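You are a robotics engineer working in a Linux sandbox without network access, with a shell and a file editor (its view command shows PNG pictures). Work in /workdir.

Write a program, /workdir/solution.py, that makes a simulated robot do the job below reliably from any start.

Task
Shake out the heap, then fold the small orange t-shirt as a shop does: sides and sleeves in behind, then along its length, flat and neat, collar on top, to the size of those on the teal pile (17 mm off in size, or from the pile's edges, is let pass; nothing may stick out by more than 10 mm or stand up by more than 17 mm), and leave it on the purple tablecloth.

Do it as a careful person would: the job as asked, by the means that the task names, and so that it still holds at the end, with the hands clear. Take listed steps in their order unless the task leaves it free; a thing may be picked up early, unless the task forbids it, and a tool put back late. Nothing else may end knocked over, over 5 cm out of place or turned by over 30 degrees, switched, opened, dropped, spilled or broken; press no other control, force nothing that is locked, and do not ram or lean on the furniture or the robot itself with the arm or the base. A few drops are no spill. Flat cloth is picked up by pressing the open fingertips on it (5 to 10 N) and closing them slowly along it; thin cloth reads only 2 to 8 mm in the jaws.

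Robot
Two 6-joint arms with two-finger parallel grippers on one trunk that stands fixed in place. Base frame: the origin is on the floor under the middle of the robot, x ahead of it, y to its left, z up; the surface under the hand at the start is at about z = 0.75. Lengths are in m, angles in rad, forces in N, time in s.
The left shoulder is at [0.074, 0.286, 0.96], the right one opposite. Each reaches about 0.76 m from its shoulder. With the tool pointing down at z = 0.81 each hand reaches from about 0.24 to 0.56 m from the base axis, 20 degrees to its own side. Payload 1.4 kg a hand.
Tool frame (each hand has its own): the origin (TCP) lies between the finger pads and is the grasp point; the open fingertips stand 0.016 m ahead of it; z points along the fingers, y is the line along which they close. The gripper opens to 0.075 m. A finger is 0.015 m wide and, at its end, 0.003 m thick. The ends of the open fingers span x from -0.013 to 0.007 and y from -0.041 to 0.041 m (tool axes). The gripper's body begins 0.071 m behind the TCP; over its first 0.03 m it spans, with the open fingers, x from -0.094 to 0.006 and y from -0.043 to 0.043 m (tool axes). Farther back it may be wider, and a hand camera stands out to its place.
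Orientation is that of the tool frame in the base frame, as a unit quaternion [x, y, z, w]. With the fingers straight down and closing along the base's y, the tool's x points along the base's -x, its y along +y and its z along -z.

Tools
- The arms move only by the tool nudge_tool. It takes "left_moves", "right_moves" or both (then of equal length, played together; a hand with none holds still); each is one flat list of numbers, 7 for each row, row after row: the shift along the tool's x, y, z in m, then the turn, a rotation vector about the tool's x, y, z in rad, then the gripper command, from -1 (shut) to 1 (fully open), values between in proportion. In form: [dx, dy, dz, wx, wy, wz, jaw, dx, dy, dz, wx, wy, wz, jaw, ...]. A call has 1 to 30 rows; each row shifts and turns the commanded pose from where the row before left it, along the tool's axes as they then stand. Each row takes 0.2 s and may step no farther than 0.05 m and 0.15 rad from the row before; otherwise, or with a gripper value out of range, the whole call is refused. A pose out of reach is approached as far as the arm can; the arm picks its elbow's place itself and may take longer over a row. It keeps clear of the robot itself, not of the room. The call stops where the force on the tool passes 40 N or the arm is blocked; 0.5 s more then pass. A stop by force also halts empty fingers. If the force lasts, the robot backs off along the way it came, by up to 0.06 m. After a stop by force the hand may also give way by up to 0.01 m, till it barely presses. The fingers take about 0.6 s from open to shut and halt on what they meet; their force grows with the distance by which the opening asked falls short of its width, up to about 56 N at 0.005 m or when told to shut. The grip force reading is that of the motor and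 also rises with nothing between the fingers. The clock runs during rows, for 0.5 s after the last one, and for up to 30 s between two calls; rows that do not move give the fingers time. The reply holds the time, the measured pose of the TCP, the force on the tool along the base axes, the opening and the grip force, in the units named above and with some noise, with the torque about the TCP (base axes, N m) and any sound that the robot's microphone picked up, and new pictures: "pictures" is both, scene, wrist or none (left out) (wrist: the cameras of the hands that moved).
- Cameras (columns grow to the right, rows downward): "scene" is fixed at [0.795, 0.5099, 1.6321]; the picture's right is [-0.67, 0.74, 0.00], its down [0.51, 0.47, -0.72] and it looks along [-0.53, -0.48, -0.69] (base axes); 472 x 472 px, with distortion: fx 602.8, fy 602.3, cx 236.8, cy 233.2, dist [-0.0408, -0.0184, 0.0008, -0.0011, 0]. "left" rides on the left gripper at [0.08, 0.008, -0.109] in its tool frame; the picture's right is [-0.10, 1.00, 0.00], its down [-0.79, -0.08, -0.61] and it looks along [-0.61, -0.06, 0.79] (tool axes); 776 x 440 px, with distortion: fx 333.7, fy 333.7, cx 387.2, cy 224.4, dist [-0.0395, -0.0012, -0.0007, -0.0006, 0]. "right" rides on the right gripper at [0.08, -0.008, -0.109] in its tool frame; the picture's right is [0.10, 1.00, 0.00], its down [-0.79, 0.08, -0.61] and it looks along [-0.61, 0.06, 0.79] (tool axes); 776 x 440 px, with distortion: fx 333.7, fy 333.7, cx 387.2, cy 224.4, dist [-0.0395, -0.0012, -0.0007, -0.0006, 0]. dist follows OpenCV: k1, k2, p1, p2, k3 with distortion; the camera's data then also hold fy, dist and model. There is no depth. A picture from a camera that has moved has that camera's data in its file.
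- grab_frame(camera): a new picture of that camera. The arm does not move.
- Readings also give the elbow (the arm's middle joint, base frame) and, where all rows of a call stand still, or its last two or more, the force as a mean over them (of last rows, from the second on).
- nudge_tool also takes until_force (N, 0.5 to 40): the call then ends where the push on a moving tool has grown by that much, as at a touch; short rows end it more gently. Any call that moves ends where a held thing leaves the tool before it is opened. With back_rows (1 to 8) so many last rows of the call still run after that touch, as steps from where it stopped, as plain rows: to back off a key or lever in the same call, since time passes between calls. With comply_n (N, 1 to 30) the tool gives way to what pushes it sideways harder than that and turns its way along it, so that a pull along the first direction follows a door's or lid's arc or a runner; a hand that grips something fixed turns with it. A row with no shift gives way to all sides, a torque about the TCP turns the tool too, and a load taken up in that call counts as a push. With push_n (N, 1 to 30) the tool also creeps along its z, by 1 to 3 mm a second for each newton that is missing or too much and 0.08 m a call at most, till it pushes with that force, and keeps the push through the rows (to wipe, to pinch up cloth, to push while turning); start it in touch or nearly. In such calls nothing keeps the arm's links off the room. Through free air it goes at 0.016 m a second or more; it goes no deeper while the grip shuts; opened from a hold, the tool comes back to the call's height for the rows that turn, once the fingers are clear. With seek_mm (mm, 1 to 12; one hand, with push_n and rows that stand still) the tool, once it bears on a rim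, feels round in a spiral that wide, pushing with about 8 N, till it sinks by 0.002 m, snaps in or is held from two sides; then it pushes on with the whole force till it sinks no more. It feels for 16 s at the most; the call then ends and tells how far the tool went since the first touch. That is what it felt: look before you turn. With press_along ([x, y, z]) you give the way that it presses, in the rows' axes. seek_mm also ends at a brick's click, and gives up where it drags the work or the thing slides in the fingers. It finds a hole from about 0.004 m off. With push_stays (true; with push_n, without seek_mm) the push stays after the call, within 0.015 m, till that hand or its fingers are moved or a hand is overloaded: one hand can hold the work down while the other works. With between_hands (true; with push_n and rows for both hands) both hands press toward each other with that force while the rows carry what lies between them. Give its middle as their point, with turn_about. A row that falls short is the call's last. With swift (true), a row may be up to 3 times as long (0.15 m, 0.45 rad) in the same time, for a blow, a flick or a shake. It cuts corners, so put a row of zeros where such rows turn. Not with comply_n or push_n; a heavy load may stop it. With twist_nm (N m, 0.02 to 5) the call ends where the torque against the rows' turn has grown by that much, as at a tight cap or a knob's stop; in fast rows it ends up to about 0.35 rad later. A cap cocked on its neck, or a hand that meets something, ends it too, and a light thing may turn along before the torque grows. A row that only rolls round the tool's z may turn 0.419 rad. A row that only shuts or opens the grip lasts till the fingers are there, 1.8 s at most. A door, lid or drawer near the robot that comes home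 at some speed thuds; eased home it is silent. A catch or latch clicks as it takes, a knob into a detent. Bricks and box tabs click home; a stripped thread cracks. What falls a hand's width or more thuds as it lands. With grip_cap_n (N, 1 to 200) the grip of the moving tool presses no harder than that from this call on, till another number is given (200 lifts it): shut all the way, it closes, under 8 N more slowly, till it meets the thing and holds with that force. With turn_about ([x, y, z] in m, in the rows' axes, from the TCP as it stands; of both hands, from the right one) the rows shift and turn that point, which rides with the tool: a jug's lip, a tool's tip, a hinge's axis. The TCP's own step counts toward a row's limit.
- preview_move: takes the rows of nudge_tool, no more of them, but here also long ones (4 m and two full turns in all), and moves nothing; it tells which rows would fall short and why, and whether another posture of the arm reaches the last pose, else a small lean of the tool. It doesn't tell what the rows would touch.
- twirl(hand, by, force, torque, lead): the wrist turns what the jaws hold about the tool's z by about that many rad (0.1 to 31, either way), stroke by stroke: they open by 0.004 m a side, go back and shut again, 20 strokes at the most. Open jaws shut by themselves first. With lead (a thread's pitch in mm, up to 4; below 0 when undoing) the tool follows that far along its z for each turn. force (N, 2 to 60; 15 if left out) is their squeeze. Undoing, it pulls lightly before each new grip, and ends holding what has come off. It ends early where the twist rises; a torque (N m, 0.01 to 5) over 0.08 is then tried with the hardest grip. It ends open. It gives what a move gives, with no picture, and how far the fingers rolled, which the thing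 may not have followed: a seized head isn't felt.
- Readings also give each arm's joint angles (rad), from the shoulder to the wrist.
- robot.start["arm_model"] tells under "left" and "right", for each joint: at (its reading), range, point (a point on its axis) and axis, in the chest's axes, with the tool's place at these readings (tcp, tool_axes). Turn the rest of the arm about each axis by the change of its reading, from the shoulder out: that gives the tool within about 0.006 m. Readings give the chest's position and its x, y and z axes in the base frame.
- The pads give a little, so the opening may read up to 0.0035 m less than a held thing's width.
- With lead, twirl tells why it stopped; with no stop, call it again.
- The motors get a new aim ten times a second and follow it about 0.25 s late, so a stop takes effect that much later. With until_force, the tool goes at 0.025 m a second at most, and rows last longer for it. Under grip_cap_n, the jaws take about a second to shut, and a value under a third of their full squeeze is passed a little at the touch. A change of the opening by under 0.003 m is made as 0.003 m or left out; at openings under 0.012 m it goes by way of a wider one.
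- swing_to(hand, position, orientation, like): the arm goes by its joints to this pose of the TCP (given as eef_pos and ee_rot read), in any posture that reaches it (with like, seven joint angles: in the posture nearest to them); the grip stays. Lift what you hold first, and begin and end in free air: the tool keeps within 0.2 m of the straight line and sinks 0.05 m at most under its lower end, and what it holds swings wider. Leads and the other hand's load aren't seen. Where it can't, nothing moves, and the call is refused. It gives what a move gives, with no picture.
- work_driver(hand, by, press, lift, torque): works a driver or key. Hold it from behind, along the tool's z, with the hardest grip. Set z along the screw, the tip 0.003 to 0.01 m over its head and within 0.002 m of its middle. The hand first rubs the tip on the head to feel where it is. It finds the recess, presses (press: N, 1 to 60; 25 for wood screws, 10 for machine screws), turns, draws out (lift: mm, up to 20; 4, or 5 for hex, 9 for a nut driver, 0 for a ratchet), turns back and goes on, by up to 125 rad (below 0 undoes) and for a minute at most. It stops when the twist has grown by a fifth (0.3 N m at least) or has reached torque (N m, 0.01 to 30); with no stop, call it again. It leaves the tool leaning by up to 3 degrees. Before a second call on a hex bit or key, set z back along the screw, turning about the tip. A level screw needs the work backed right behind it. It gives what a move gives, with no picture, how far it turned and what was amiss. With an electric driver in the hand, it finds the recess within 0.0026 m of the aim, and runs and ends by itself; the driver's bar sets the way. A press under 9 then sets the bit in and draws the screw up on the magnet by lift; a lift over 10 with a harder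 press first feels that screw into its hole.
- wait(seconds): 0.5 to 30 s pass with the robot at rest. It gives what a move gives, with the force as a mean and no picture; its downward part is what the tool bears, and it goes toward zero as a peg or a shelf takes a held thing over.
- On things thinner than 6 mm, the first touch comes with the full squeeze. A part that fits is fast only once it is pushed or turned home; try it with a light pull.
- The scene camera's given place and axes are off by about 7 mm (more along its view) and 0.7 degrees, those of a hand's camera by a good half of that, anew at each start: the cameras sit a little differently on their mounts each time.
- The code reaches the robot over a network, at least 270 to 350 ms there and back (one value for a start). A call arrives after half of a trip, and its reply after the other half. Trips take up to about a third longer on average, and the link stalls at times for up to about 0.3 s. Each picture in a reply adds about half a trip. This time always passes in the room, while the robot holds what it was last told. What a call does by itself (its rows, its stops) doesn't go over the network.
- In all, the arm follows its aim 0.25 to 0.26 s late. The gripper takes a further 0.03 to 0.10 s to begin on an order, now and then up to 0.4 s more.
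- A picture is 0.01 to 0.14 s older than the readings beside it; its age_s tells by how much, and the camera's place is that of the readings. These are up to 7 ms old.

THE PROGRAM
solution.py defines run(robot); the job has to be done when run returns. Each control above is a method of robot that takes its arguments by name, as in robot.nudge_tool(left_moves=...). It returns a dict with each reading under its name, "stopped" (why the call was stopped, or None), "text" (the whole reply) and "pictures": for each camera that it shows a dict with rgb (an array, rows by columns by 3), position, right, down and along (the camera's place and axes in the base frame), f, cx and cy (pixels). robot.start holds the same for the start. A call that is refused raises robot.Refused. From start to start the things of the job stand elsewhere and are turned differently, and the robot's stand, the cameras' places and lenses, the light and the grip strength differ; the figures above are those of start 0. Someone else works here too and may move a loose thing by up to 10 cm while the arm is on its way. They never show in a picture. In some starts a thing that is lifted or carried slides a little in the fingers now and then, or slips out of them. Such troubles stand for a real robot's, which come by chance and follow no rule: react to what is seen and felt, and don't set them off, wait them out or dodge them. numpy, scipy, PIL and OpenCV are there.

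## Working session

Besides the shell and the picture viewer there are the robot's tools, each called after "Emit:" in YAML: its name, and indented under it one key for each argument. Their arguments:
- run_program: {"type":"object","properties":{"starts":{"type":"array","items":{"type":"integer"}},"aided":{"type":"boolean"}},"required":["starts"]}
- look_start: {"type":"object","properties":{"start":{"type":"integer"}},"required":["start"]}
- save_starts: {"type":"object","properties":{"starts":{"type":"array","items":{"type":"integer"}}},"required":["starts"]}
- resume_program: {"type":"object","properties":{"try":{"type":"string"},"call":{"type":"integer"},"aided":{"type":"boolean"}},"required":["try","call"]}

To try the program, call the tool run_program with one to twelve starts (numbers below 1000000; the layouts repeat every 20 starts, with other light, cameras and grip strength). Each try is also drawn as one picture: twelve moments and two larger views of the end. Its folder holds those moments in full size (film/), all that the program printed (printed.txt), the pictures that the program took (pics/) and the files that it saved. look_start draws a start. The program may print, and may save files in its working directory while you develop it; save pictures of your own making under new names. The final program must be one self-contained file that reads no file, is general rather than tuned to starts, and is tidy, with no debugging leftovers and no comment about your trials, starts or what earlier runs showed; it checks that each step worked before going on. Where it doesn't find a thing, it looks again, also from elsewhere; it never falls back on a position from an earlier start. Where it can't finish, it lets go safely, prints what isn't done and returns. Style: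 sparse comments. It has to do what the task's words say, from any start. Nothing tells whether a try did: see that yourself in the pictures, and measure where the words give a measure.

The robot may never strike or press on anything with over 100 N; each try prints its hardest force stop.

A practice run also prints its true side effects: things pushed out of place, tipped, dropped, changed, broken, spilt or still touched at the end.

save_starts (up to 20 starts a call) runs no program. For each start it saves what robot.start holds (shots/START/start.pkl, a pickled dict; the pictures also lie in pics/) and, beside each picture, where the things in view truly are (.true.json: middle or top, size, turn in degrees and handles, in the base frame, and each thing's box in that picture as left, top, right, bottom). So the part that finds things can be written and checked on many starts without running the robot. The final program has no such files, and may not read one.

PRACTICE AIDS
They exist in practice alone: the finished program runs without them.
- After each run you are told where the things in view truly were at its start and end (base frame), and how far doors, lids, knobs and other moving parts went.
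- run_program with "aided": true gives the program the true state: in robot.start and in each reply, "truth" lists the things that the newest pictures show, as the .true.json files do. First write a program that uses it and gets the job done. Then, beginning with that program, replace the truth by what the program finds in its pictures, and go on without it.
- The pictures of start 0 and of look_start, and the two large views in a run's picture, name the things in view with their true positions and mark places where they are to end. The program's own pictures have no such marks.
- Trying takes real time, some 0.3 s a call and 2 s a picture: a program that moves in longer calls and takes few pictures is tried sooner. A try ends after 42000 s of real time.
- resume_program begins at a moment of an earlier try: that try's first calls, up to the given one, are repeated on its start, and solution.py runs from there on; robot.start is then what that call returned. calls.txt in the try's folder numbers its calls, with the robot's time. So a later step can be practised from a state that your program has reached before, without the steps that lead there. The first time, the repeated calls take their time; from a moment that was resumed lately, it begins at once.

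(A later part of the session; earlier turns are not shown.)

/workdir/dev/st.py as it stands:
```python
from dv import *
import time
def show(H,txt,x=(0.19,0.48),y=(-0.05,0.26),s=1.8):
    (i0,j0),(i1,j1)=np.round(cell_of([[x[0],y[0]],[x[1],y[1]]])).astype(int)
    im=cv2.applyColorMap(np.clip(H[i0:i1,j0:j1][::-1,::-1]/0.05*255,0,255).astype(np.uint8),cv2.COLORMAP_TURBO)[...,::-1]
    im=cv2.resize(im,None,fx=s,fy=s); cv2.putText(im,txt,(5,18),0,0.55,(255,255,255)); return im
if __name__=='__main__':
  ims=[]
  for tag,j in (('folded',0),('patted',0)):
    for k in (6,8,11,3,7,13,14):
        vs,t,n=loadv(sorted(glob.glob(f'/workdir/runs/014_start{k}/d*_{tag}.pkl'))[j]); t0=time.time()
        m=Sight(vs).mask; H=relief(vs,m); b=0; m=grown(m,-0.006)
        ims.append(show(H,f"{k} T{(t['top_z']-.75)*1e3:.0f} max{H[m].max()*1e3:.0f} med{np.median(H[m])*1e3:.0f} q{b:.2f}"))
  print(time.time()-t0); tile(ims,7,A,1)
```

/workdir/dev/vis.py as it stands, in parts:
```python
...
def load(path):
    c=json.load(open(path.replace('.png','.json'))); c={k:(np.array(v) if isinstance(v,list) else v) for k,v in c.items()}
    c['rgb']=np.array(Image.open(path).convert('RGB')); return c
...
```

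```bash
cd /workdir/dev; cat m_map.py m_shape.py
```

```text
def is_orange(rgb):
    r, g, b = np.moveaxis(blur(rgb, 0.6) + 3, -1, 0)
    core = (r > 1.75 * b) & (g > 1.05 * b) & (r > 1.2 * g)
    return (r > 1.3 * b) & (cv2.dilate(core.astype(np.uint8), np.ones((5, 5))) > 0)


def is_teal(rgb):
    r, g, b = np.moveaxis(blur(rgb, 0.6) + 3, -1, 0)
    return (g > 1.2 * r) & (b > 1.1 * r) & (g > 0.78 * b) & (b > 0.7 * g)


def survey(views, height=0.006, colour=is_orange):
    """The cells that some view shows in this colour, and those that some view shows as bare tablecloth."""
    seen, bare = np.zeros((2, *GRID.shape[:2]), bool)
    for view in views:
        cloth = colour(view.rgb)
        purple = (cv2.dilate(is_purple(view.rgb).astype(np.uint8), np.ones((7, 7))) > 0) & ~cloth
        seen |= top_down(view, cloth * view.free, height) > 0.5
        bare |= top_down(view, purple * view.free, height) > 0.5
    return seen, bare


def footprint(seen, bare):
    labels, count = ndimage.label(cv2.morphologyEx((seen & ~bare).astype(np.uint8), cv2.MORPH_OPEN, disc(0.002)))
    table = np.zeros(bare.shape, np.uint8)
    if bare.any():
        cv2.fillConvexPoly(table, cv2.convexHull(np.argwhere(bare)[:, ::-1]), 1)
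    sizes = np.bincount(labels[grown(table, -0.02)], minlength=count + 2)[1:]
    if sizes.max() * CELL ** 2 < 0.001:
        raise Setback("the shirt is not in view")
    return ndimage.binary_fill_holes(labels == 1 + sizes.argmax())


def relief(views, mask, colour=is_orange):
    """The cloth's height in each cell: the level at which the views agree on its weave."""
    box = ndimage.find_objects(grown(mask, 0.016).astype(int))[0]
    xy, levels = cv2.resize(GRID[box], None, fx=2, fy=2), np.arange(0, 0.072, 0.002)
    images = [np.dstack([v.grey, v.free, ndimage.binary_fill_holes(colour(v.rgb) | (v.free == 0))]) for v in views]
    costs = []
    for level in levels:
        points = np.dstack([xy, np.full(xy.shape[:2], TABLE + level)])
        total = squares = count = outside = 0
        for view, image in zip(views, images):
            grey, free, cloth = np.moveaxis(view.sample(image, points), -1, 0)
            valid = free * (cloth > 0.99)
            weave = (grey - blur(grey * valid, 6) / (blur(valid, 6) + 1e-4)) * valid
            weave /= np.sqrt(blur(weave ** 2, 6) / (blur(valid, 6) + 1e-3)) + 0.002
            total, squares, count, outside = total + weave, squares + weave ** 2, count + valid, outside + free * (1 - cloth)
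        agreement = blur(total ** 2 - squares, 6) / (blur(count * (count - 1), 6) + 2)
        costs.append(mask[box] * cv2.resize(0.15 * outside - agreement, None, fx=0.5, fy=0.5, interpolation=cv2.INTER_AREA))
    steps, smoothed = np.minimum(60 * np.abs(levels[:, None] - levels), 2)[..., None], 0
    for axis, way in itertools.product((1, 2), (1, -1)):
        path = np.moveaxis(np.array(costs), axis, 0)[::way]
        for i in range(1, len(path)):
            path[i] += (path[i - 1] + steps).min(axis=1) - path[i - 1].min(axis=0)
        smoothed = smoothed + np.moveaxis(path[::way], 0, axis)
    heights = np.zeros(mask.shape)
    heights[box] = ndimage.median_filter(levels[smoothed.argmin(axis=0)] * mask[box], 5)
    return heights


def rectangle(points):
    """Middle, axes and size (shorter side first) of the smallest rectangle around the points."""
    centre, size, angle = cv2.minAreaRect(np.float32(points))
    order = np.argsort(size)
    return np.array(centre), turn(np.radians(angle) * UP)[:2, :2].T[order], np.array(size)[order] + CELL / 2


def pile_size(views):
    mask = footprint(*survey(views, 0.02, is_teal))
    top = np.median(relief(views, mask, is_teal)[grown(mask, -0.03)])
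    note("pile top", top)  # DEV
    return rectangle(outline(footprint(*survey(views, top - 0.007, is_teal))))[2]


class Corner:
    """A tip of the outline, the way it points, and the share of cloth around it."""

    def __init__(self, tip, outward, fullness=0.5, bite=0.017, skew=0.0):
        self.tip, self.outward, self.fullness = tip, outward, fullness
        self.grip, self.yaw = tip - bite * outward, heading(outward) + skew


def corners(mask):
    edge = outline(mask)
    fullness = sum(lookup(cv2.filter2D(mask.astype(np.float32), -1, disc(r) / disc(r).sum()), edge) for r in (0.016, 0.036)) / 2
    cloth, found = GRID[mask], []
    for i in np.argsort(fullness):
        if fullness[i] < 0.46 and all(np.linalg.norm(edge[i] - c.tip) > 0.035 for c in found):
            near = cloth[np.linalg.norm(cloth - edge[i], axis=1) < 0.036]
            found.append(Corner(edge[i], unit(edge[i] - near.mean(axis=0)), fullness[i]))
    return found


class Sight:
    """What a set of views shows: the shirt's footprint, its tips, and the room beside other things."""

    def __init__(self, views):
        self.views = views
        seen, bare = survey(views)
        self.mask = footprint(seen, bare)
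        self.tips, self.middle, self.border = corners(self.mask), middle(self.mask), outline(self.mask)
        others = ~(seen | bare | self.mask) & (GRID[..., 0] > 0.3)
        self.room = CELL * ndimage.distance_transform_edt(1 - cv2.morphologyEx(others.astype(np.uint8), cv2.MORPH_OPEN, disc(0.012)))
        self.printed = np.sum(grown(self.mask, -0.02) & ~seen) * CELL ** 2 > 0.0006


def local_shift(mask, view, point):
    """How far the cloth around a point lies from where the mask has it, and how well it then agrees."""
    seen, bare = survey([view])
    i, j = np.round(cell_of(point)).astype(int) + 50
    patch = np.pad(seen.astype(np.float32) - bare, 50)[i - 22:i + 23, j - 22:j + 23] * disc(0.044)
    around = np.pad(2 * mask.astype(np.float32) - 1, 50)[i - 32:i + 33, j - 32:j + 33]
    shifts = CELL * (10 - np.moveaxis(np.indices((21, 21)), 0, -1))
    scores = cv2.matchTemplate(around, patch, cv2.TM_CCORR) / max(np.abs(patch).sum(), 400) - np.linalg.norm(shifts, axis=2)
    return shifts.reshape(-1, 2)[scores.argmax()], scores.max() * (np.sum(patch > 0) > 100)


# Half of a child's t-shirt, from the hem to the collar, measured from the middle of the neck.
HALF = np.array([[0.155, -0.42], [0.159, -0.181], [0.195, -0.19], [0.25, -0.105], [0.2, -0.069], [0.135, -0.038],
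                 [0.061, -0.003], [0.052, 0.008], [0.028, -0.004]])
HEM, CUFF, SLEEVE = HALF[0], HALF[2:4].mean(axis=0), HALF[3]


def dense(polygon, step=0.006):
    return np.concatenate([np.linspace(a, b, 1 + int(np.linalg.norm(b - a) / step), endpoint=False)
                           for a, b in zip(polygon, np.roll(polygon, -1, axis=0))])


PATTERN = dense(np.r_[HALF, HALF[::-1] * [-1, 1]])
FULL_AREA = cv2.contourArea(np.float32(PATTERN / CELL))


def on_hem(offset):
    return np.array([offset, HEM[1]])


def on_shoulder(offset):
    return np.array([offset, np.interp(abs(offset), *HALF[6:2:-1].T)])


def filled(polygons):
    canvas = np.zeros(GRID.shape[:2], np.uint8)
    for polygon in polygons:
        cv2.fillPoly(canvas, [np.round(16 * cell_of(polygon)[:, ::-1]).astype(np.int32)], 1, shift=4)
    return canvas.view(bool)


class Lie:
    """The pattern as it lies on the table: (x, y, angle), and (angle, offset) of one crease if it is doubled over."""

    def __init__(self, shape, values, mask=None):
        self.shape, self.values = shape, np.array(values, float)
        self.axes = turn(values[2] * UP)[:2, :2].T
        self.creased = len(values) > 3
        self.normal, self.offset = (turn(values[3] * UP)[:2, 0], values[4]) if self.creased else (np.zeros(2), 1)
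        if mask is not None:
            own = self.silhouette()
            self.match = np.count_nonzero(own & mask) / np.count_nonzero(own | mask)

    def beyond(self, points):
        return (points @ self.normal - self.offset)[..., None]

    def place(self, points):
        points = np.asarray(points, float)
        return self.values[:2] + (points - 2 * np.maximum(self.beyond(points), 0) * self.normal) @ self.axes

    def silhouette(self):
        limits = (np.maximum, np.minimum)[:1 + self.creased]
        return filled([self.place(self.shape - limit(self.beyond(self.shape), 0) * self.normal) for limit in limits])

    def refined(self, mask):
        steps = np.diag([0.015, 0.015, 0.08, 0.08, 0.015][:len(self.values)])
        best = minimize(lambda v: -Lie(self.shape, v, mask).match, self.values, method="Nelder-Mead",
                        options={"initial_simplex": [self.values, *(self.values + steps)], "xatol": 5e-4, "fatol": 5e-4})
        return Lie(self.shape, best.x, mask)

    def around(self, point, radius, mask):
        """The lie shifted and turned so that its outline fits best near this point of the pattern."""
        depth = CELL * blur(ndimage.distance_transform_edt(mask) - ndimage.distance_transform_edt(~mask) + 0.5 - mask, 1)
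        outer = lookup(grown(self.silhouette(), -0.006), self.place(self.shape)) < 0.5
        near, pivot = self.shape[outer & (np.linalg.norm(self.shape - point, axis=1) < radius)], self.place(point)

        def moved(change):
            origin = pivot + change[:2] + turn(10 * change[2] * UP)[:2, :2] @ (self.values[:2] - pivot)
            return Lie(self.shape, [*origin, self.values[2] + 10 * change[2], *self.values[3:]])

        return moved(least_squares(lambda c: np.r_[lookup(depth, moved(c).place(near)), 0.15 * c], np.zeros(3),
                                   loss="soft_l1", f_scale=0.003, x_scale=0.01).x)

    def doubled(self, point, slack):
        facing = point - 2 * self.beyond(point) * self.normal
        inside = cv2.pointPolygonTest(self.shape.astype(np.float32), tuple(facing), True)
        return np.linalg.norm(facing - point) > slack and inside > -0.025

    def way(self, point, direction):
        return unit(self.place(point) - self.place(point - 0.005 * np.asarray(direction)))

    def free_edge(self, point, outward, border):
        """The spot of the outline that is this point of the pattern's edge, if no other layer lies there."""
        outward, offsets = self.way(point, outward), border - self.place(point)
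        near = offsets[(np.abs(offsets @ across(outward)) < CELL) & (np.abs(offsets @ outward) < 0.035)]
        if self.doubled(point, 0.02) or not len(near):
            return None
        return Corner(self.place(point) + np.max(near @ outward) * outward, outward)

    def free_corner(self, point, tips):
        """The tip of the outline that is this corner of the pattern, if no other layer lies there."""
        if self.doubled(point, 0.09):
            return None
        near = [c for c in tips if np.linalg.norm(c.tip - self.place(point)) < 0.055]
        return min(near, key=lambda c: np.linalg.norm(c.tip - self.place(point)) + 0.15 * c.fullness, default=None)


def fit_lie(mask, shape=PATTERN, crease=(), angles=np.radians(range(0, 360, 15))):
    centre = middle(Lie(shape, [0.5, 0.1, 0, *crease]).silhouette()) - [0.5, 0.1]
    tries = [Lie(shape, [*(middle(mask) - turn(a * UP)[:2, :2] @ centre), a, *crease], mask) for a in angles]
    return max((lie.refined(mask) for lie in sorted(tries, key=lambda lie: -lie.match)[:2]), key=lambda lie: lie.match)


def recognise(mask):
    lies = [fit_lie(mask)]
    for a, b in ((SLEEVE, SLEEVE), (HEM, SLEEVE), (SLEEVE, HEM)):
        normal = unit(across(a - b * [-1, 1]))
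        lies.append(fit_lie(mask, crease=(heading(normal), normal @ a)))
    lies += [fit_lie(mask, crease=(angle, offset)) for angle in (0, np.pi) for offset in (0.1, 0.17)]
    return max(lies, key=lambda lie: lie.match - 0.04 * lie.creased)


def edge_between(border, a, b, band=0.025):
    """The two points moved sideways onto the straight line that fits the outline between them."""
    along, length = unit(b - a), np.linalg.norm(b - a)
    t, off = ((border - a) @ np.array([along, across(along)]).T).T
    near = (t > 0.01) & (t < length - 0.01) & (np.abs(off) < band)
    if near.sum() < 0.3 * length / CELL:
        raise Setback("an edge of the shirt is not where it should be")
    share, off = t[near] / length, off[near]
    ends = least_squares(lambda e: e[0] + (e[1] - e[0]) * share - off, [np.median(off)] * 2, loss="soft_l1", f_scale=0.001).x
    return np.array([a, b]) + np.outer(ends, across(along))
```

```bash
cd /workdir/dev; cat m_kin.py m_cam.py devtools.py; cat t1.py; cat ed.py; cat sm.sh
```

```text
import itertools

import cv2
import numpy as np
from scipy import ndimage, sparse
from scipy.optimize import least_squares, minimize
from scipy.spatial import cKDTree
from scipy.spatial.transform import Rotation

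HANDS = ("left", "right")
SIDE = {"left": 1, "right": -1}
OTHER = {"left": "right", "right": "left"}
DOWN = np.diag([-1.0, 1.0, -1.0])
UP = np.array([0.0, 0.0, 1.0])
TIP = 0.016
OPT = {}  # DEV


def unit(v):
    return np.asarray(v, float) / max(np.linalg.norm(v), 1e-9)


def turn(vector):
    return cv2.Rodrigues(np.asarray(vector, float))[0]


def turn_of(matrix):
    return Rotation.from_matrix(matrix).as_rotvec()


def across(v):
    return np.array([-v[1], v[0]])


def heading(v):
    return np.arctan2(v[1], v[0])


def wrap(angle):
    return (angle + np.pi) % (2 * np.pi) - np.pi


def at(xy, z):
    return np.array([xy[0], xy[1], z], float)


class Arm:
    """Geometry of one arm. Postures are (yaw, shoulder, elbow, pitch, swivel, roll)."""

    def __init__(self, model, chest):
        used = [i for i, axis in enumerate(model["axis"]) if any(axis)]
        self.used = used
        self.axes = np.array([unit(model["axis"][i]) for i in used])
        self.points = np.array(model["point"])[used] + chest
        self.tcp = np.array(model["tcp"]) + chest
        self.tool = Rotation.from_matrix(np.array(model["tool_axes"]).T).as_matrix()
        self.zero = np.array(model["at"])[used]
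        self.limits = np.array(model["range"])[used]
        square = np.array([0, 0, np.pi / 2, 0, np.pi / 2, 0])
        self.tcp, self.tool, self.points, self.axes = self.chain(square)
        self.zero = square
        self.signs = np.sign(self.axes.sum(axis=1))
        wrist = np.array([self.points[4, 0], *self.points[5, 1:]])
        self.wrist_to_tcp = self.tool.T @ (self.tcp - wrist)
        self.links = [complex(*(b - a)[[0, 2]]) for a, b in zip(self.points[:4], [*self.points[1:4], wrist])]
        self.base = self.points[0, :2]

    def chain(self, q):
        rot, shift, points, axes = np.eye(3), np.zeros(3), [], []
        for axis, point, angle in zip(self.axes, self.points, q - self.zero):
            points.append(rot @ point + shift)
            axes.append(rot @ axis)
            rot = rot @ turn(axis * angle)
            shift = points[-1] - rot @ point
        return rot @ self.tcp + shift, rot @ self.tool, np.array(points), np.array(axes)

    def solve(self, p, rot):
        """The posture for a pose, and how far the elbow then is from straight."""
        wrist = p - rot @ self.wrist_to_tcp
        yaw = heading(wrist[:2] - self.base)
        m = turn(-yaw * UP) @ rot @ self.tool.T
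        pitch = np.arctan2(-m[2, 0], m[0, 0])
        hip, upper, fore, hand = self.links
        goal = complex(np.linalg.norm(wrist[:2] - self.base), wrist[2] - self.points[0, 2])
        goal -= hip + hand * np.exp(-1j * pitch)
        cos_bend = (abs(goal) ** 2 - abs(upper) ** 2 - abs(fore) ** 2) / (2 * abs(upper * fore))
        bend = np.arccos(np.clip(cos_bend, -1, 1))
        elbow = bend - np.angle(upper / fore)
        shoulder = np.angle((upper + fore * np.exp(-1j * elbow)) / goal)
        swivel, roll = np.arcsin(np.clip(m[1, 0], -1, 1)), np.arctan2(-m[1, 2], m[1, 1])
        return self.zero + self.signs * [yaw, shoulder, elbow, wrap(pitch - shoulder - elbow), swivel, roll], bend

    def reaches(self, p, rot, margin=0.06):
        q, bend = self.solve(p, rot)
        return bend > 0.2 + 3 * margin and np.all((q > self.limits[:, 0] + margin) & (q < self.limits[:, 1] - margin))


TABLE = 0.75
SHUT_FINGERS = np.array([[170, 440], [190, 350], [258, 335], [272, 285], [362, 172], [410, 172], [502, 285],
                         [516, 335], [600, 365], [620, 440]])
OPEN_FINGERS = np.array([[170, 440], [110, 350], [160, 260], [620, 260], [680, 345], [620, 440]])


class Flex:
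    """How far an arm and its camera truly are from the readings: joint offsets, sag, play and the camera's mount."""

    SPREAD = np.array([0.01] * 3 + [0.04] * 3 + [0.002, 0.003, 0.01, 0.01] + [0.003] * 4 + [0.005] * 3 + [0.003] * 3)

    def __init__(self, arm):
        self.arm = arm
        self.values = np.zeros(len(self.SPREAD))

    def joint_terms(self, q):
        _, rot, points, axes = self.arm.chain(q)
        centres = np.array([points[1:3].mean(0), points[2:4].mean(0), points[4], points[5], points[5] + 0.05 * rot[:, 2]])
        weights = np.outer([12, 9, 4.5, 4, 6], -UP)
        torque = np.array([np.cross(centres[j - 1:] - points[j], weights[j - 1:]).sum(0) @ axes[j] for j in range(1, 5)])
        loaded = np.eye(6)[:, 1:5]
        return np.c_[np.eye(6), loaded * torque, loaded * np.tanh(torque / 0.1)]

    def motion(self, q):
        """Rotation and shift that take what is read at posture q to where it truly is."""
        p0, rot0 = self.arm.chain(q)[:2]
        p1, rot1 = self.arm.chain(q + self.joint_terms(q) @ self.values[:-6])[:2]
        return rot1 @ rot0.T, p1 - rot1 @ rot0.T @ p0

    def camera(self, q, position, axes):
        tool = self.arm.chain(q)[1]
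        rot, shift = self.motion(q)
        return rot @ (position + tool @ self.values[-3:]) + shift, rot @ turn(tool @ self.values[-6:-3]) @ axes

    def camera_slopes(self, q, position):
        _, tool, points, axes = self.arm.chain(q)
        return np.c_[np.c_[axes, np.cross(axes, position - points)].T @ self.joint_terms(q), np.kron(np.eye(2), tool)]


class View:
    """A hand camera's picture with the camera's corrected place."""

    def __init__(self, picture, hand, q, width, flex):
        self.rgb, self.hand, self.q, self.flex = np.asarray(picture["rgb"], np.uint8), hand, q, flex
        self.grey = blur(np.log(self.rgb.mean(axis=2) + 8), 0.7)
        self.matrix = np.array([[picture["f"], 0, picture["cx"]], [0, picture.get("fy", picture["f"]), picture["cy"]], [0, 0, 1]])
        self.dist = np.array(picture.get("dist", np.zeros(5)), float)
        axes = np.array([picture["right"], picture["down"], picture["along"]]).T
        self.read = np.array(picture["position"]), Rotation.from_matrix(axes).as_matrix()
        fingers = SHUT_FINGERS if width < 0.012 else OPEN_FINGERS
        self.free = cv2.fillPoly(np.ones(self.rgb.shape[:2], np.uint8), [fingers], 0)
        self.place(np.zeros(6))

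    def place(self, extra):
        position, axes = self.flex.camera(self.q, *self.read)
        self.extra = extra
        self.position, self.axes = position + extra[3:], turn(extra[:3]) @ axes

    def rays(self, points):
        return (points - self.position) @ self.axes

    def pixels(self, points):
        local = self.rays(points)
        x, y = (local[..., i] / np.maximum(local[..., 2], 1e-3) for i in (0, 1))
        r = np.minimum(x * x + y * y, 3.5)
        k1, k2, p1, p2, k3 = self.dist
        gain = 1 + r * (k1 + r * (k2 + r * k3)) + np.clip(2 * (p1 * y + p2 * x), -0.1, 0.1)
        return np.stack([(x * gain + p2 * r) * self.matrix[0, 0] + self.matrix[0, 2],
                         (y * gain + p1 * r) * self.matrix[1, 1] + self.matrix[1, 2]], axis=-1)

    def sample(self, image, points):
        pixels = np.clip(self.pixels(points), -9, 9999).astype(np.float32)
        return cv2.remap(image.astype(np.float32), pixels, None, cv2.INTER_LINEAR)


def blur(image, sigma):
    return cv2.GaussianBlur(np.asarray(image, np.float32), (0, 0), sigma)


def is_purple(rgb):
    r, g, b = np.moveaxis(blur(rgb, 1.5) + 2, -1, 0)
    return (b > 1.25 * g) & (r > 0.8 * g) & (r * b > 1.6 * g * g) & (r < 2.2 * g) & (b > 30)


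CELL = 0.002
ORIGIN = np.array([0.1, -0.68])
GRID = ORIGIN + CELL * np.moveaxis(np.indices((400, 540)), 0, -1)


def cell_of(xy):
    return (np.asarray(xy)[..., :2] - ORIGIN) / CELL


def lookup(field, xy):
    return ndimage.map_coordinates(field, np.moveaxis(np.atleast_2d(cell_of(xy)), -1, 0), float, order=1, mode="nearest")


def top_down(view, image, height):
    return view.sample(image, np.dstack([GRID, np.full(GRID.shape[:2], TABLE + height)]))


def disc(radius):
    size = 2 * int(round(radius / CELL)) + 1
    return cv2.getStructuringElement(cv2.MORPH_ELLIPSE, (size, size))


def grown(mask, by):
    return (cv2.dilate if by > 0 else cv2.erode)(mask.astype(np.uint8), disc(abs(by))) > 0


def middle(mask):
    moments = cv2.moments(mask.astype(np.uint8), True)
    return ORIGIN + CELL * np.array([moments["m01"], moments["m10"]]) / moments["m00"]


def outline(mask):
    contours = cv2.findContours(mask.astype(np.uint8), cv2.RETR_EXTERNAL, cv2.CHAIN_APPROX_NONE)[0]
    return ORIGIN + CELL * max(contours, key=len)[:, 0, ::-1]


def weave_of(view, scale=1.0):
    """The tablecloth's texture as the view shows it from above; zero where it is hidden."""
    clear = top_down(view, cv2.erode(is_purple(view.rgb) * view.free, np.ones((9, 9))), 0) > 0.99
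    clear &= np.linalg.norm(GRID - view.position[:2], axis=2) < 1.6 * (view.position[2] - TABLE)
    grey = top_down(view, view.grey, 0) * clear
    fine, coarse = (blur(grey, s * scale) / (blur(clear, s * scale) + 1e-6) * clear for s in (1, 4))
    return (fine - coarse) / (np.sqrt(blur((fine - coarse) ** 2, 10) / (blur(clear, 10) + 1e-3)) + 0.001)


def same_patches(a, b, reach, half=24):
    """Pairs of points on the table around which two weaves look the same."""
    reach, found = round(reach / CELL), []
    shared = cv2.blur(np.float32(a * b != 0), (2 * half + 1,) * 2)[half:-half:half, half:-half:half]
    b = np.pad(b, reach)
    for i, j in half * np.argwhere(shared > 0.5):
        patch, size = a[i:i + 2 * half, j:j + 2 * half], 2 * (half + reach)
        scores = cv2.matchTemplate(b[i:i + size, j:j + size], patch, cv2.TM_CCORR) / np.sum(patch ** 2)
        u, v = np.unravel_index(scores.argmax(), scores.shape)
        if scores[u, v] > 0.3 and 0 < min(u, v) and max(u, v) < 2 * reach:
            fine = [(s[0] - s[2]) / (2 * (s[0] + s[2]) - 4 * s[1] - 1e-6) for s in (scores[u - 1:u + 2, v], scores[u, v - 1:v + 2])]
            point = GRID[i, j] + CELL * np.argwhere(patch).mean(axis=0)
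            found.append([at(point, TABLE), at(point + CELL * (np.add([u, v], fine) - reach), TABLE)])
    return np.reshape(found, (-1, 2, 3)).swapaxes(0, 1)


def landing(view, rays):
    """Where the view's rays meet the table, and how that changes as the camera turns or shifts."""
    rays = rays @ view.axes.T
    ways = rays * (TABLE - view.position[2]) / rays[:, 2:]
    moves = np.concatenate([np.cross(np.eye(3), ways[:, None]), np.tile(np.eye(3), (len(rays), 1, 1))], axis=1)
    moves -= moves[..., 2:] * (rays / rays[:, 2:])[:, None]
    return (view.position + ways)[:, :2], moves[..., :2].swapaxes(1, 2)


def improved(values, spread, misses, slopes, scale):
    """One robust least-squares step for values that are expected within their spread of zero."""
    weights = np.repeat(1 / (1 + np.sum(misses ** 2, axis=1) / scale ** 2), 2) / max(scale / 2, 0.0015) ** 2
    slopes = slopes.reshape(-1, len(values)) * spread
    weighted = slopes.T * weights
    return values - spread * np.linalg.solve(weighted @ slopes + np.eye(len(values)), weighted @ misses.ravel() + values / spread)


def calibrate(views, flex):
    """Fits both arms' Flex so that all views agree on the tablecloth; returns the share of patches that then match."""
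    size = len(Flex.SPREAD)
    spread = np.r_[Flex.SPREAD, Flex.SPREAD, np.tile([0.002] * 3 + [0.0006] * 3, len(views))]
    links = np.c_[np.zeros((6 * len(views), 2 * size)), np.eye(6 * len(views))].reshape(len(views), 6, -1)
    for link, view in zip(links, views):
        first = size * HANDS.index(view.hand)
        link[:, first:first + size] = view.flex.camera_slopes(view.q, view.position)
    values = np.zeros(len(spread))
    for reach, scale in ((0.09, 1.5), (0.06, 1.3), (0.03, 1), (0.008, 1)):
        weaves, pairs = [weave_of(view, scale) for view in views], []
        for i, j in itertools.combinations(range(len(views)), 2):
            a, b = same_patches(weaves[i], weaves[j], reach)
            pairs.append(((i, views[i].rays(a)), (j, views[j].rays(b))))
        for tolerance in np.geomspace(reach / 2, reach / 12, 6):
            ends = [[landing(views[i], rays) for i, rays in pair] for pair in pairs]
            misses = np.concatenate([a[0] - b[0] for a, b in ends])
            slopes = np.concatenate([a[1] @ links[i] - b[1] @ links[j] for (a, b), ((i, _), (j, _)) in zip(ends, pairs)])
            values = improved(values, spread, misses, slopes, tolerance)
            flex["left"].values, flex["right"].values = values[:2 * size].reshape(2, size)
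            for view, extra in zip(views, values[2 * size:].reshape(-1, 6)):
                view.place(extra)
        note("  cal", len(misses), np.round(np.percentile(np.linalg.norm(misses, axis=1), [25, 50, 90]) * 1000, 1))  # DEV
    return np.mean(np.linalg.norm(misses, axis=1) < 0.002)


def register(view, weave):
    """Corrects the camera's place by the tablecloth's known weave."""
    extra = np.zeros(6)
    for reach in (0.024, 0.008):
        seen, true = same_patches(weave_of(view), weave, reach)
        rays = view.rays(seen)
        for tolerance in np.geomspace(reach / 2, reach / 8, 4):
            points, slopes = landing(view, rays)
            extra = improved(extra, np.repeat([0.008, 0.002], 3), points - true[:, :2], slopes, tolerance)
            view.place(extra)


import os, pickle, time, traceback, json
np.set_printoptions(precision=3, suppress=True, linewidth=200)
_LOG = open('log.txt', 'a', buffering=1)
def log(*a): print(*a, file=_LOG)
class Spy:
    def __init__(s, robot):
        s.r = robot; s.start = dict(robot.start); s.Refused = robot.Refused; s.n = 0; s.t0 = time.time(); s.rec = []; s.shirt = None; s.tag = ''
        if 'arm_model' not in s.start:
            s.start['arm_model'] = pickle.load(open('/workdir/shots/0/start.pkl', 'rb'))['arm_model']
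        s.see(s.start)
    def see(s, r):
        for t in r.get('truth') or []:
            if 'orange' in t['name']: s.shirt = t; return t
    def __getattr__(s, name):
        def f(**k):
            r = getattr(s.r, name)(**k); s.n += 1; t = s.see(r)
            o = f"#{s.n} [{time.time()-s.t0:5.0f}|{r.get('time',0):6.1f}] {name[:5]} {s.tag} " + ' '.join(f"{a}={len(b)//7 if a.endswith('moves') else b}" for a, b in k.items())
            for h in HANDS:
                if h + '_moves' in k and h + '_eef_pos' in r: o += f" | {h[0]} {np.array(r[h+'_eef_pos'])} F={r[h+'_wrist_force']} w={r[h+'_width']*1000:.1f} g={r[h+'_grip_force']}"
            extra = [l for l in r['text'].split('\n') if not l.startswith(('left_', 'right_', 'chest', 'time', 'left joints', 'right joints'))]
            log(o, *extra)
            if t and name == 'grab_frame': log('      truth', t['own_corners'], t.get('neck'), t['lies_open'], t['top_z'])
            s.rec.append((s.n, name, k, s.tag, {a: ({c: {x: y for x, y in p.items() if x != 'rgb'} for c, p in b.items()} if a == 'pictures' else b) for a, b in r.items()}))
            return r
        return f
    def save(s): pickle.dump(s.rec, open('rec.pkl', 'wb'))
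def layout(robot):
    p = (robot.start['pictures'].get('scene') or robot.grab_frame(camera='scene')['pictures']['scene'])['position']
    return int(np.argmin([np.linalg.norm(p - json.load(open(f'/workdir/shots/{i}/pics/000_scene.json'))['position']) for i in range(20)]))
cv2.setNumThreads(1)
note = log
SPY = []; _DN = [0]
def draw(tag, views, a=(), b=(), polys=()):
    _DN[0] += 1; name = f'd{_DN[0]:02d}_{tag}'; t = SPY[0].shirt if SPY else None
    if 'hover' not in tag: pickle.dump(([dict(v.__dict__, flex=None, grey=None, free=np.packbits(v.free), rgb=cv2.imencode('.png', v.rgb)[1]) for v in views], t, SPY[0].n), open(name + '.pkl', 'wb'))
    im = top_down(views[0], views[0].rgb, 0.006).astype(np.uint8)
    px = lambda p: tuple(int(round(x)) for x in cell_of(np.array(p))[::-1])
    for cs, col in ((a, (255, 255, 255)), (b, (0, 255, 0))):
        for c in cs: cv2.line(im, px(c.tip), px(c.tip + 0.025 * c.outward), col)
    for P in polys: cv2.polylines(im, [np.array([px(p) for p in P])], True, (0, 255, 255))
    im = np.ascontiguousarray(im[::-1, ::-1])
    if t:
        for k, p in zip('ABSTn', t['own_corners'] + [t['neck']]):
            u, v = px(p); cv2.putText(im, k, (im.shape[1] - u - 4, im.shape[0] - v + 4), 0, 0.4, (0, 0, 0))
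    cv2.putText(im, f'{os.path.basename(os.getcwd())} {name} #{SPY[0].n}', (60, 70), 0, 0.5, (255, 255, 255))
    cv2.imwrite(name + '.png', im[..., ::-1]); log('   ->', name)
def dev_run(robot, body):
    k = layout(robot) if robot.start['time'] == 0 else -1
    robot = Spy(robot); SPY.append(robot); log(os.getcwd(), k)
    try: body(robot, k)
    except Exception: log(traceback.format_exc())
    finally: robot.save(); log('END cpu', round(time.process_time()))
def save_cal(w): pickle.dump({h: w.rig.flex[h].values for h in HANDS}, open('cal.pkl', 'wb'))
def load_cal(w, run):
    for h, v in pickle.load(open(f'/workdir/runs/{run}/cal.pkl', 'rb')).items():
        w.rig.flex[h].values = v; w.rig.arms[h].limits = w.rig.arms[h].limits + v[:6, None]
    w.rig.take_readings(HANDS); save_cal(w)
def snap(tag, rig, hands=HANDS):
    _DN[0] += 1
    for h in hands: cv2.imwrite(f's{_DN[0]:02d}_{tag}_{h}.png', np.asarray(rig.robot.grab_frame(camera=h)['pictures'][h]['rgb'], np.uint8)[..., ::-1])
from fake import *
from lib import *
import time,sys,os
np.set_printoptions(suppress=True,precision=3)
src=open(os.environ.get('E','e9.py')).read(); draw=lambda *a,**k:None; note=lib.note=print; lib.snap=save_cal=draw
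class S: shirt=dict(lies_open=0,neck=[0,0,1],top_z=0,corners=0)
SPY=lib.SPY=[S]; exec(src); options(int(sys.argv[1])); OPT.update(eval('dict(%s)'%sys.argv[2])); options=draw
lib.calibrate=lambda *a:1; lib.register=draw; lib.local_shift=lambda *a:(np.zeros(2),1); pile_size=lib.pile_size=lambda v:(0.186,0.231)
lib.relief=lambda v,m:m*(0.022+0.02*np.exp(-np.sum((GRID-[0.26,0.15])**2,2)/0.0006))
tri=lambda *p:filled([np.array(p)])
clip=lambda a,b:np.c_[np.clip(PATTERN[:,0],a,b),PATTERN[:,1]]
L=Lie(PATTERN,[0.33,-0.27,np.pi,0,0.097]).silhouette(); W=Lie(PATTERN,[0.41,-0.42,np.pi+0.08,-0.08,0.18]).silhouette()
M=[tri([0.33,0.24],[0.3,0.08],[0.44,0.1]),tri([0.3,-0.2],[0.4,-0.2],[0.38,0.12]),Lie(PATTERN,[0.14,-0.215,np.pi/2+0.08,np.pi/2,-0.115]).silhouette(),np.load('diag.npy'),W.copy(),W,L,L,
 Lie(clip(-0.093,0.093),[0.328,-0.27,np.pi]).silhouette()]+[tri([0.235,-0.05],[0.42,-0.05],[0.425,0.18],[0.235,0.18])]*9
lib.survey=lambda *a:np.zeros((2,400,540),bool)
class Sight:
    def __init__(s,views):
        s.views=views; s.mask=M.pop(0); s.tips,s.middle,s.border=corners(s.mask),middle(s.mask),outline(s.mask); s.room=np.ones(s.mask.shape); s.printed=s.mask is W or len(M)<9
lib.Sight=Sight
Folder.stretch=lambda s:0.47
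body(Fake(verbose=len(sys.argv)>3),0)
print(time.process_time())
def sub(f,a,b):
    s=open(f).read(); assert s.count(a)==1,(f,a,s.count(a)); open(f,'w').write(s.replace(a,b))
def span(f,a,b,new):
    s=open(f).read(); i=s.index(a); j=s.index(b,i+1) if b else len(s); open(f,'w').write(s[:i]+new+s[j:])
#!/bin/bash
cd /workdir/runs; for d in $(ls -d $1_start* | sort -V); do echo -n "== ${d#*start}: "; grep -E "^(${2:-SETBACK|span|look|again|END|[A-Za-z.]*Error|[a-z_.]*Setback})" $d/log.txt | sed -E 's/np.float64//g; s/ \[[^]]*\]$//; s/creased True/C/; s/creased False/F/; s/ print False//; s/print True/P/' | cut -c1-${3:-90} | tr '\n' ';'; echo; done
```

```bash
cd /workdir/runs; ls | tail -15; grep -h "short by" */log.txt | sed -E 's/.*g=[0-9.]+ //' | cut -c1-260 | sort | uniq -c | sort -rn | head -12; echo; grep -h -i "stopp" 01*/log.txt | sed -E 's/.*g=[0-9.-]+ //' | cut -c1-260 | sed -E 's/[0-9]+(\.[0-9]+)?/N/g' | sort | uniq -c | sort -rn | head -12; grep -H "^flaw" 015*/log.txt | sed 's/015_start//; s/\/log.txt//' | cut -c1-100
```

```text
014_start7
014_start8
014_start9
015_start10
015_start11
015_start13
015_start14
015_start2
015_start3
015_start4
015_start5
015_start6
015_start7
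015_start8
015_start9
      1 right hand out of reach, approached as far as the arm can: row 4 (row 4: the arm would meet the robot's body; short by 0.016 m and 0.0 rad)
      1 right hand out of reach, approached as far as the arm can: row 4 (row 4: the arm would meet the robot's body; short by 0.015 m and 0.0 rad)
      1 right hand out of reach, approached as far as the arm can: row 4 (row 4: the arm would meet the robot's body; short by 0.013 m and 0.0 rad)
      1 right hand out of reach, approached as far as the arm can: row 4 (row 4: the arm would meet the robot's body; short by 0.005 m and 0.0 rad)
      1 right hand out of reach, approached as far as the arm can: row 30 (row 30: the arm would meet the other arm; short by 0.013 m and 0.105 rad)
      1 right hand out of reach, approached as far as the arm can: row 3 (row 3: the arm would meet the other arm; short by 0.012 m and 0.105 rad)
      1 right hand out of reach, approached as far as the arm can: row 2 (row 2: the arm would meet the other arm; short by 0.012 m and 0.105 rad)
      1 right hand out of reach, approached as far as the arm can: row 18 (row 18: the arm would meet the robot's body; short by 0.006 m and 0.0 rad)
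      1 left hand out of reach, approached as far as the arm can: row 1 (row 1: the arm can't take that pose from this posture; short by 0.0 m and 0.052 rad)

      8 stopped in row N (right hand): the held thing left the tool; the commanded pose is now the measured one
      7 stops so far: N, the hardest at N N stopped in row N (left hand): the force on the tool passed its limit at N N (the readings are from after the stop); the commanded pose is now the measured one
      7 SETBACK stopped in row N (left hand): the force on the tool passed its limit at N N (the readings are from after the stop); the commanded pose is now the measured one
      4 stopped in row N (left hand): the held thing left the tool; the commanded pose is now the measured one
      3 SETBACK stopped in row N (right hand): the held thing left the tool; the commanded pose is now the measured one
10:flaw neck 0.090 [0.236 0.247] [0.004 0.004 0.012 0.014]
10:flaw neck 0.097 [0.238 0.25 ] [0.004 0.006 0.022 0.024]
10:flaw neck 0.094 [0.215 0.23 ] [0.004 0.006 0.02  0.026]
10:flaw neck 0.100 [0.238 0.245] [0.004 0.006 0.018 0.02 ]
11:flaw neck 0.090 [0.238 0.241] [0.004 0.006 0.018 0.028]
13:flaw neck 0.094 [0.231 0.246] [0.004 0.006 0.014 0.018]
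13:flaw neck 0.097 [0.238 0.247] [0.004 0.006 0.018 0.024]
13:flaw neck 0.100 [0.235 0.243] [0.004 0.006 0.02  0.022]
14:flaw neck 0.093 [0.197 0.238] [0.006 0.01  0.024 0.026]
14:flaw neck 0.093 [0.231 0.241] [0.006 0.008 0.02  0.022]
14:flaw neck 0.103 [0.241 0.242] [0.004 0.006 0.018 0.02 ]
14:flaw neck 0.103 [0.229 0.241] [0.006 0.006 0.02  0.022]
2:flaw neck 0.090 [0.237 0.245] [0.004 0.006 0.018 0.022]
2:flaw neck 0.091 [0.242 0.238] [0.006 0.006 0.02  0.022]
2:flaw neck 0.096 [0.217 0.228] [0.006 0.01  0.02  0.022]
3:flaw neck 0.098 [0.235 0.244] [0.006 0.006 0.018 0.02 ]
3:flaw neck 0.102 [0.232 0.242] [0.006 0.006 0.018 0.02 ]
4:flaw neck 0.103 [0.227 0.24 ] [0.004 0.006 0.016 0.022]
4:flaw neck 0.107 [0.234 0.239] [0.004 0.006 0.016 0.02 ]
5:flaw neck 0.092 [0.227 0.242] [0.006 0.006 0.018 0.022]
6:flaw neck 0.088 [0.24 0.25] [0.004 0.006 0.014 0.014]
6:flaw neck 0.092 [0.231 0.263] [0.004 0.006 0.016 0.024]
6:flaw neck 0.088 [0.249 0.241] [0.004 0.006 0.018 0.022]
7:flaw neck 0.097 [0.251 0.245] [0.004 0.004 0.016 0.024]
8:flaw neck 0.095 [0.248 0.252] [0.004 0.004 0.014 0.016]
8:flaw neck 0.092 [0.268 0.255] [0.006 0.016 0.028 0.036]
8:flaw neck 0.081 [0.224 0.224] [0.004 0.01  0.022 0.028]
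9:flaw neck 0.092 [0.189 0.243] [0.004 0.01  0.02  0.024]
9:flaw neck 0.091 [0.228 0.258] [0.006 0.01  0.022 0.028]
```

```bash
cd /workdir/dev; cat fake.py; cat v5.py; cat v1.py; cat dv.py; grep -h truth ../runs/015_start4/log.txt | tail -1; python3 -c "
import pickle
r=pickle.load(open('../runs/015_start4/rec.pkl','rb'))
for x in r[::-1]:
    if x[4].get('truth'):
        print(x[4]['truth']); break
"
```

```text
# kinematic stand-in for the robot, to catch refused rows and unreachable poses offline
import pickle,numpy as np
from scipy.spatial.transform import Rotation as Rot
import lib
lib.note=lambda *a:None; lib.draw=lambda *a,**k:None
class Fake:
    Refused=ValueError
    def __init__(s,n=0,verbose=True):
        s.start=pickle.load(open(f'/workdir/shots/{n}/start.pkl','rb')); s.s=dict(s.start); s.v=verbose
        s.arms={h:lib.Arm(s.start['arm_model'][h],s.start['chest position']) for h in lib.HANDS}
    def grab_frame(s,camera): return s.start
    def nudge_tool(s,**k):
        d=dict(s.s); P={h:(np.array(d[h+'_eef_pos']),Rot.from_quat(d[h+'_ee_rot']).as_matrix()) for h in lib.HANDS}
        rows={h:np.reshape(k[h+'_moves'],(-1,7)) for h in lib.HANDS if h+'_moves' in k}; n=len(list(rows.values())[0]); m=3 if k.get('swift') else 1; warn=set(); gap=1; cam=1
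        for i in range(n):
            for h,r in rows.items():
                r=r[i]; assert np.linalg.norm(r[:3])<=0.05*m and np.linalg.norm(r[3:6])<=0.15*m and abs(r[6])<=1
                p,R=P[h]; P[h]=p,R=p+R@r[:3],R@lib.turn(r[3:6]); d[h+'_width']=max(0.002,(r[6]+1)*0.0375)
                if not s.arms[h].reaches(p,R,0): warn.add(h+' REACH')
                if lib.body_gap(p,R)<0.01: warn.add(h+' MOUNT')
                cam=min(cam,(p+R@[0.08,0,-0.109])[2]-0.75)
            gap=min(gap,lib.gap_between(*(lib.Rig.balls(s,h,*P[h]) for h in P)))
        for h in rows:
            p,R=P[h]; d[h+'_eef_pos']=p; d[h+'_ee_rot']=Rot.from_matrix(R).as_quat(); d[h+'_joint angles']=np.insert(s.arms[h].solve(p,R)[0],2,0)
        d['time']+=n*0.2+0.9; s.s=d
        if s.v or warn or gap<0.02 or cam<0.04: print(n,*[f"{h[0]}{P[h][0].round(2)} z{P[h][1][:,2].round(1)} x{P[h][1][:,0].round(1)}" for h in rows],'gap %.2f cam %.2f'%(gap,cam),*warn)
        return d
from st import *
import sys
run,tag,j=sys.argv[1],sys.argv[2],int(sys.argv[3]); ims=[]; X=(0.2,float(sys.argv[4])); Y=(float(sys.argv[5]),0.22); r=float(sys.argv[6])
for d in sorted(glob.glob(f'/workdir/runs/{run}_start*'),key=lambda s:int(s.split('start')[1])):
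    fs=sorted(glob.glob(d+f'/d*_{tag}.pkl'))
    if not fs or (len(sys.argv)>8 and d.split('start')[1] not in sys.argv[8].split(',')): continue
    vs,t,n=loadv(fs[j]); S=Sight(vs); H=relief(vs,S.mask)
    xx,yy=np.meshgrid(np.arange(X[1],X[0],-r),np.arange(Y[1],Y[0],-r),indexing='ij'); xy=np.dstack([xx,yy]); h=lookup(blur(H,1),xy); P=np.dstack([xy,TABLE+h]); tot=w=0
    for v in vs[2:]:
        d_=v.position-P; k=v.sample(cv2.erode(np.pad(v.free[1:-1,1:-1],1),np.ones((9,9))),P)*(d_[...,2]/np.linalg.norm(d_,axis=2))**60; c=v.sample(v.rgb,P); m=(k>0)&(h>0.003)
        if m.any(): tot=tot+k[...,None]*c*np.array([215,125,60])/np.median(c[m],axis=0); w=w+k[...,None]
    im=np.clip(tot/(w+1e-30),0,255).astype(np.uint8); cv2.putText(im,d.split('start')[-1]+(' %.3f'%t['top_z'] if t else ''),(5,15),0,0.5,(255,255,255))
    hm=cv2.applyColorMap(np.clip(h/0.05*255,0,255).astype(np.uint8),cv2.COLORMAP_TURBO)[...,::-1]
    ims.append(np.concatenate([im,hm],0))
tile(ims,int(sys.argv[7]),A,1)
from dv import *
import sys
run,tag,j=sys.argv[1],sys.argv[2],int(sys.argv[3]); ims=[]
for d in sorted(glob.glob(f'/workdir/runs/{run}_start*'),key=lambda s:int(s.split('start')[1])):
    fs=sorted(glob.glob(d+f'/d*_{tag}.pkl'))
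    if not fs: continue
    vs,t,n=loadv(fs[j])
    for v in [vs[int(a)] for a in sys.argv[4].split(',')]:
        im=orth(v,(0.18,0.48),(-0.07,0.27),0.001,0.015).copy(); cv2.putText(im,d.split('_')[-1]+(' %.3f'%t['top_z'] if t else ''),(5,15),0,0.5,(255,255,255)); ims.append(im)
tile(ims,int(sys.argv[5]),A,1)
import pickle,glob,cv2,numpy as np
import lib
from lib import *
from vis import tile
lib.note=print; lib.draw=lambda *a,**k:None
np.set_printoptions(precision=3,suppress=True,linewidth=180)
def loadv(f):
    f=sorted(glob.glob('/workdir/runs/'+f+'*.pkl'))[0] if not f.startswith('/') else f
    ds,t,n=pickle.load(open(f,'rb')); vs=[]
    for d in ds:
        v=View.__new__(View); v.__dict__.update(d); v.rgb=cv2.imdecode(d['rgb'],1); v.free=np.unpackbits(d['free']).reshape(v.rgb.shape[:2]); v.grey=blur(np.log(v.rgb.mean(axis=2)+8),0.7); vs.append(v)
    import os
    run,k=f.split('/')[3].split('_start'); c=f'/workdir/dev/cal/{run}_{k}'; P=None
    if 'd01_' in f and os.path.exists(c+'.pkl'): P=pickle.load(open(c+'.pkl','rb'))[2]
    elif os.path.exists(c+'_later.pkl'): P=pickle.load(open(c+'_later.pkl','rb'))[f]
    for v,p in zip(vs,P or []): v.position,v.axes=p[3:]
    return vs,t,n
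def orth(v,x,y,res=0.001,h=0.005,grid=True):
    X,Y=np.meshgrid(np.arange(x[1],x[0],-res),np.arange(y[1],y[0],-res),indexing='ij')
    px=np.clip(v.pixels(np.stack([X,Y,np.full_like(X,0.75+h)],-1)),-9,9999).astype(np.float32)
    return cv2.remap(v.rgb,px,None,cv2.INTER_CUBIC)
A='/workdir/pics/a.png'
      truth [[0.472, 0.019, 0.752], [0.261, 0.004, 0.765], [0.284, -0.357, 0.762], [0.608, -0.269, 0.756]] [0.381, -0.39, 0.752] 0.85 0.778
[{'name': 'purple tablecloth', 'top': [0.48, -0.14, 0.75], 'size': [0.91, 0.55], 'yaw': -90.0}, {'name': 'small orange t-shirt', 'centre': [0.378, -0.204, 0.756], 'corners': [[0.608, -0.269, 0.756], [0.504, 0.012, 0.754], [0.211, 0.01, 0.759], [0.232, -0.372, 0.755]], 'top_z': 0.778, 'own_corners': [[0.472, 0.019, 0.752], [0.261, 0.004, 0.765], [0.284, -0.357, 0.762], [0.608, -0.269, 0.756]], 'lies_open': 0.85, 'neck': [0.381, -0.39, 0.752]}]
```

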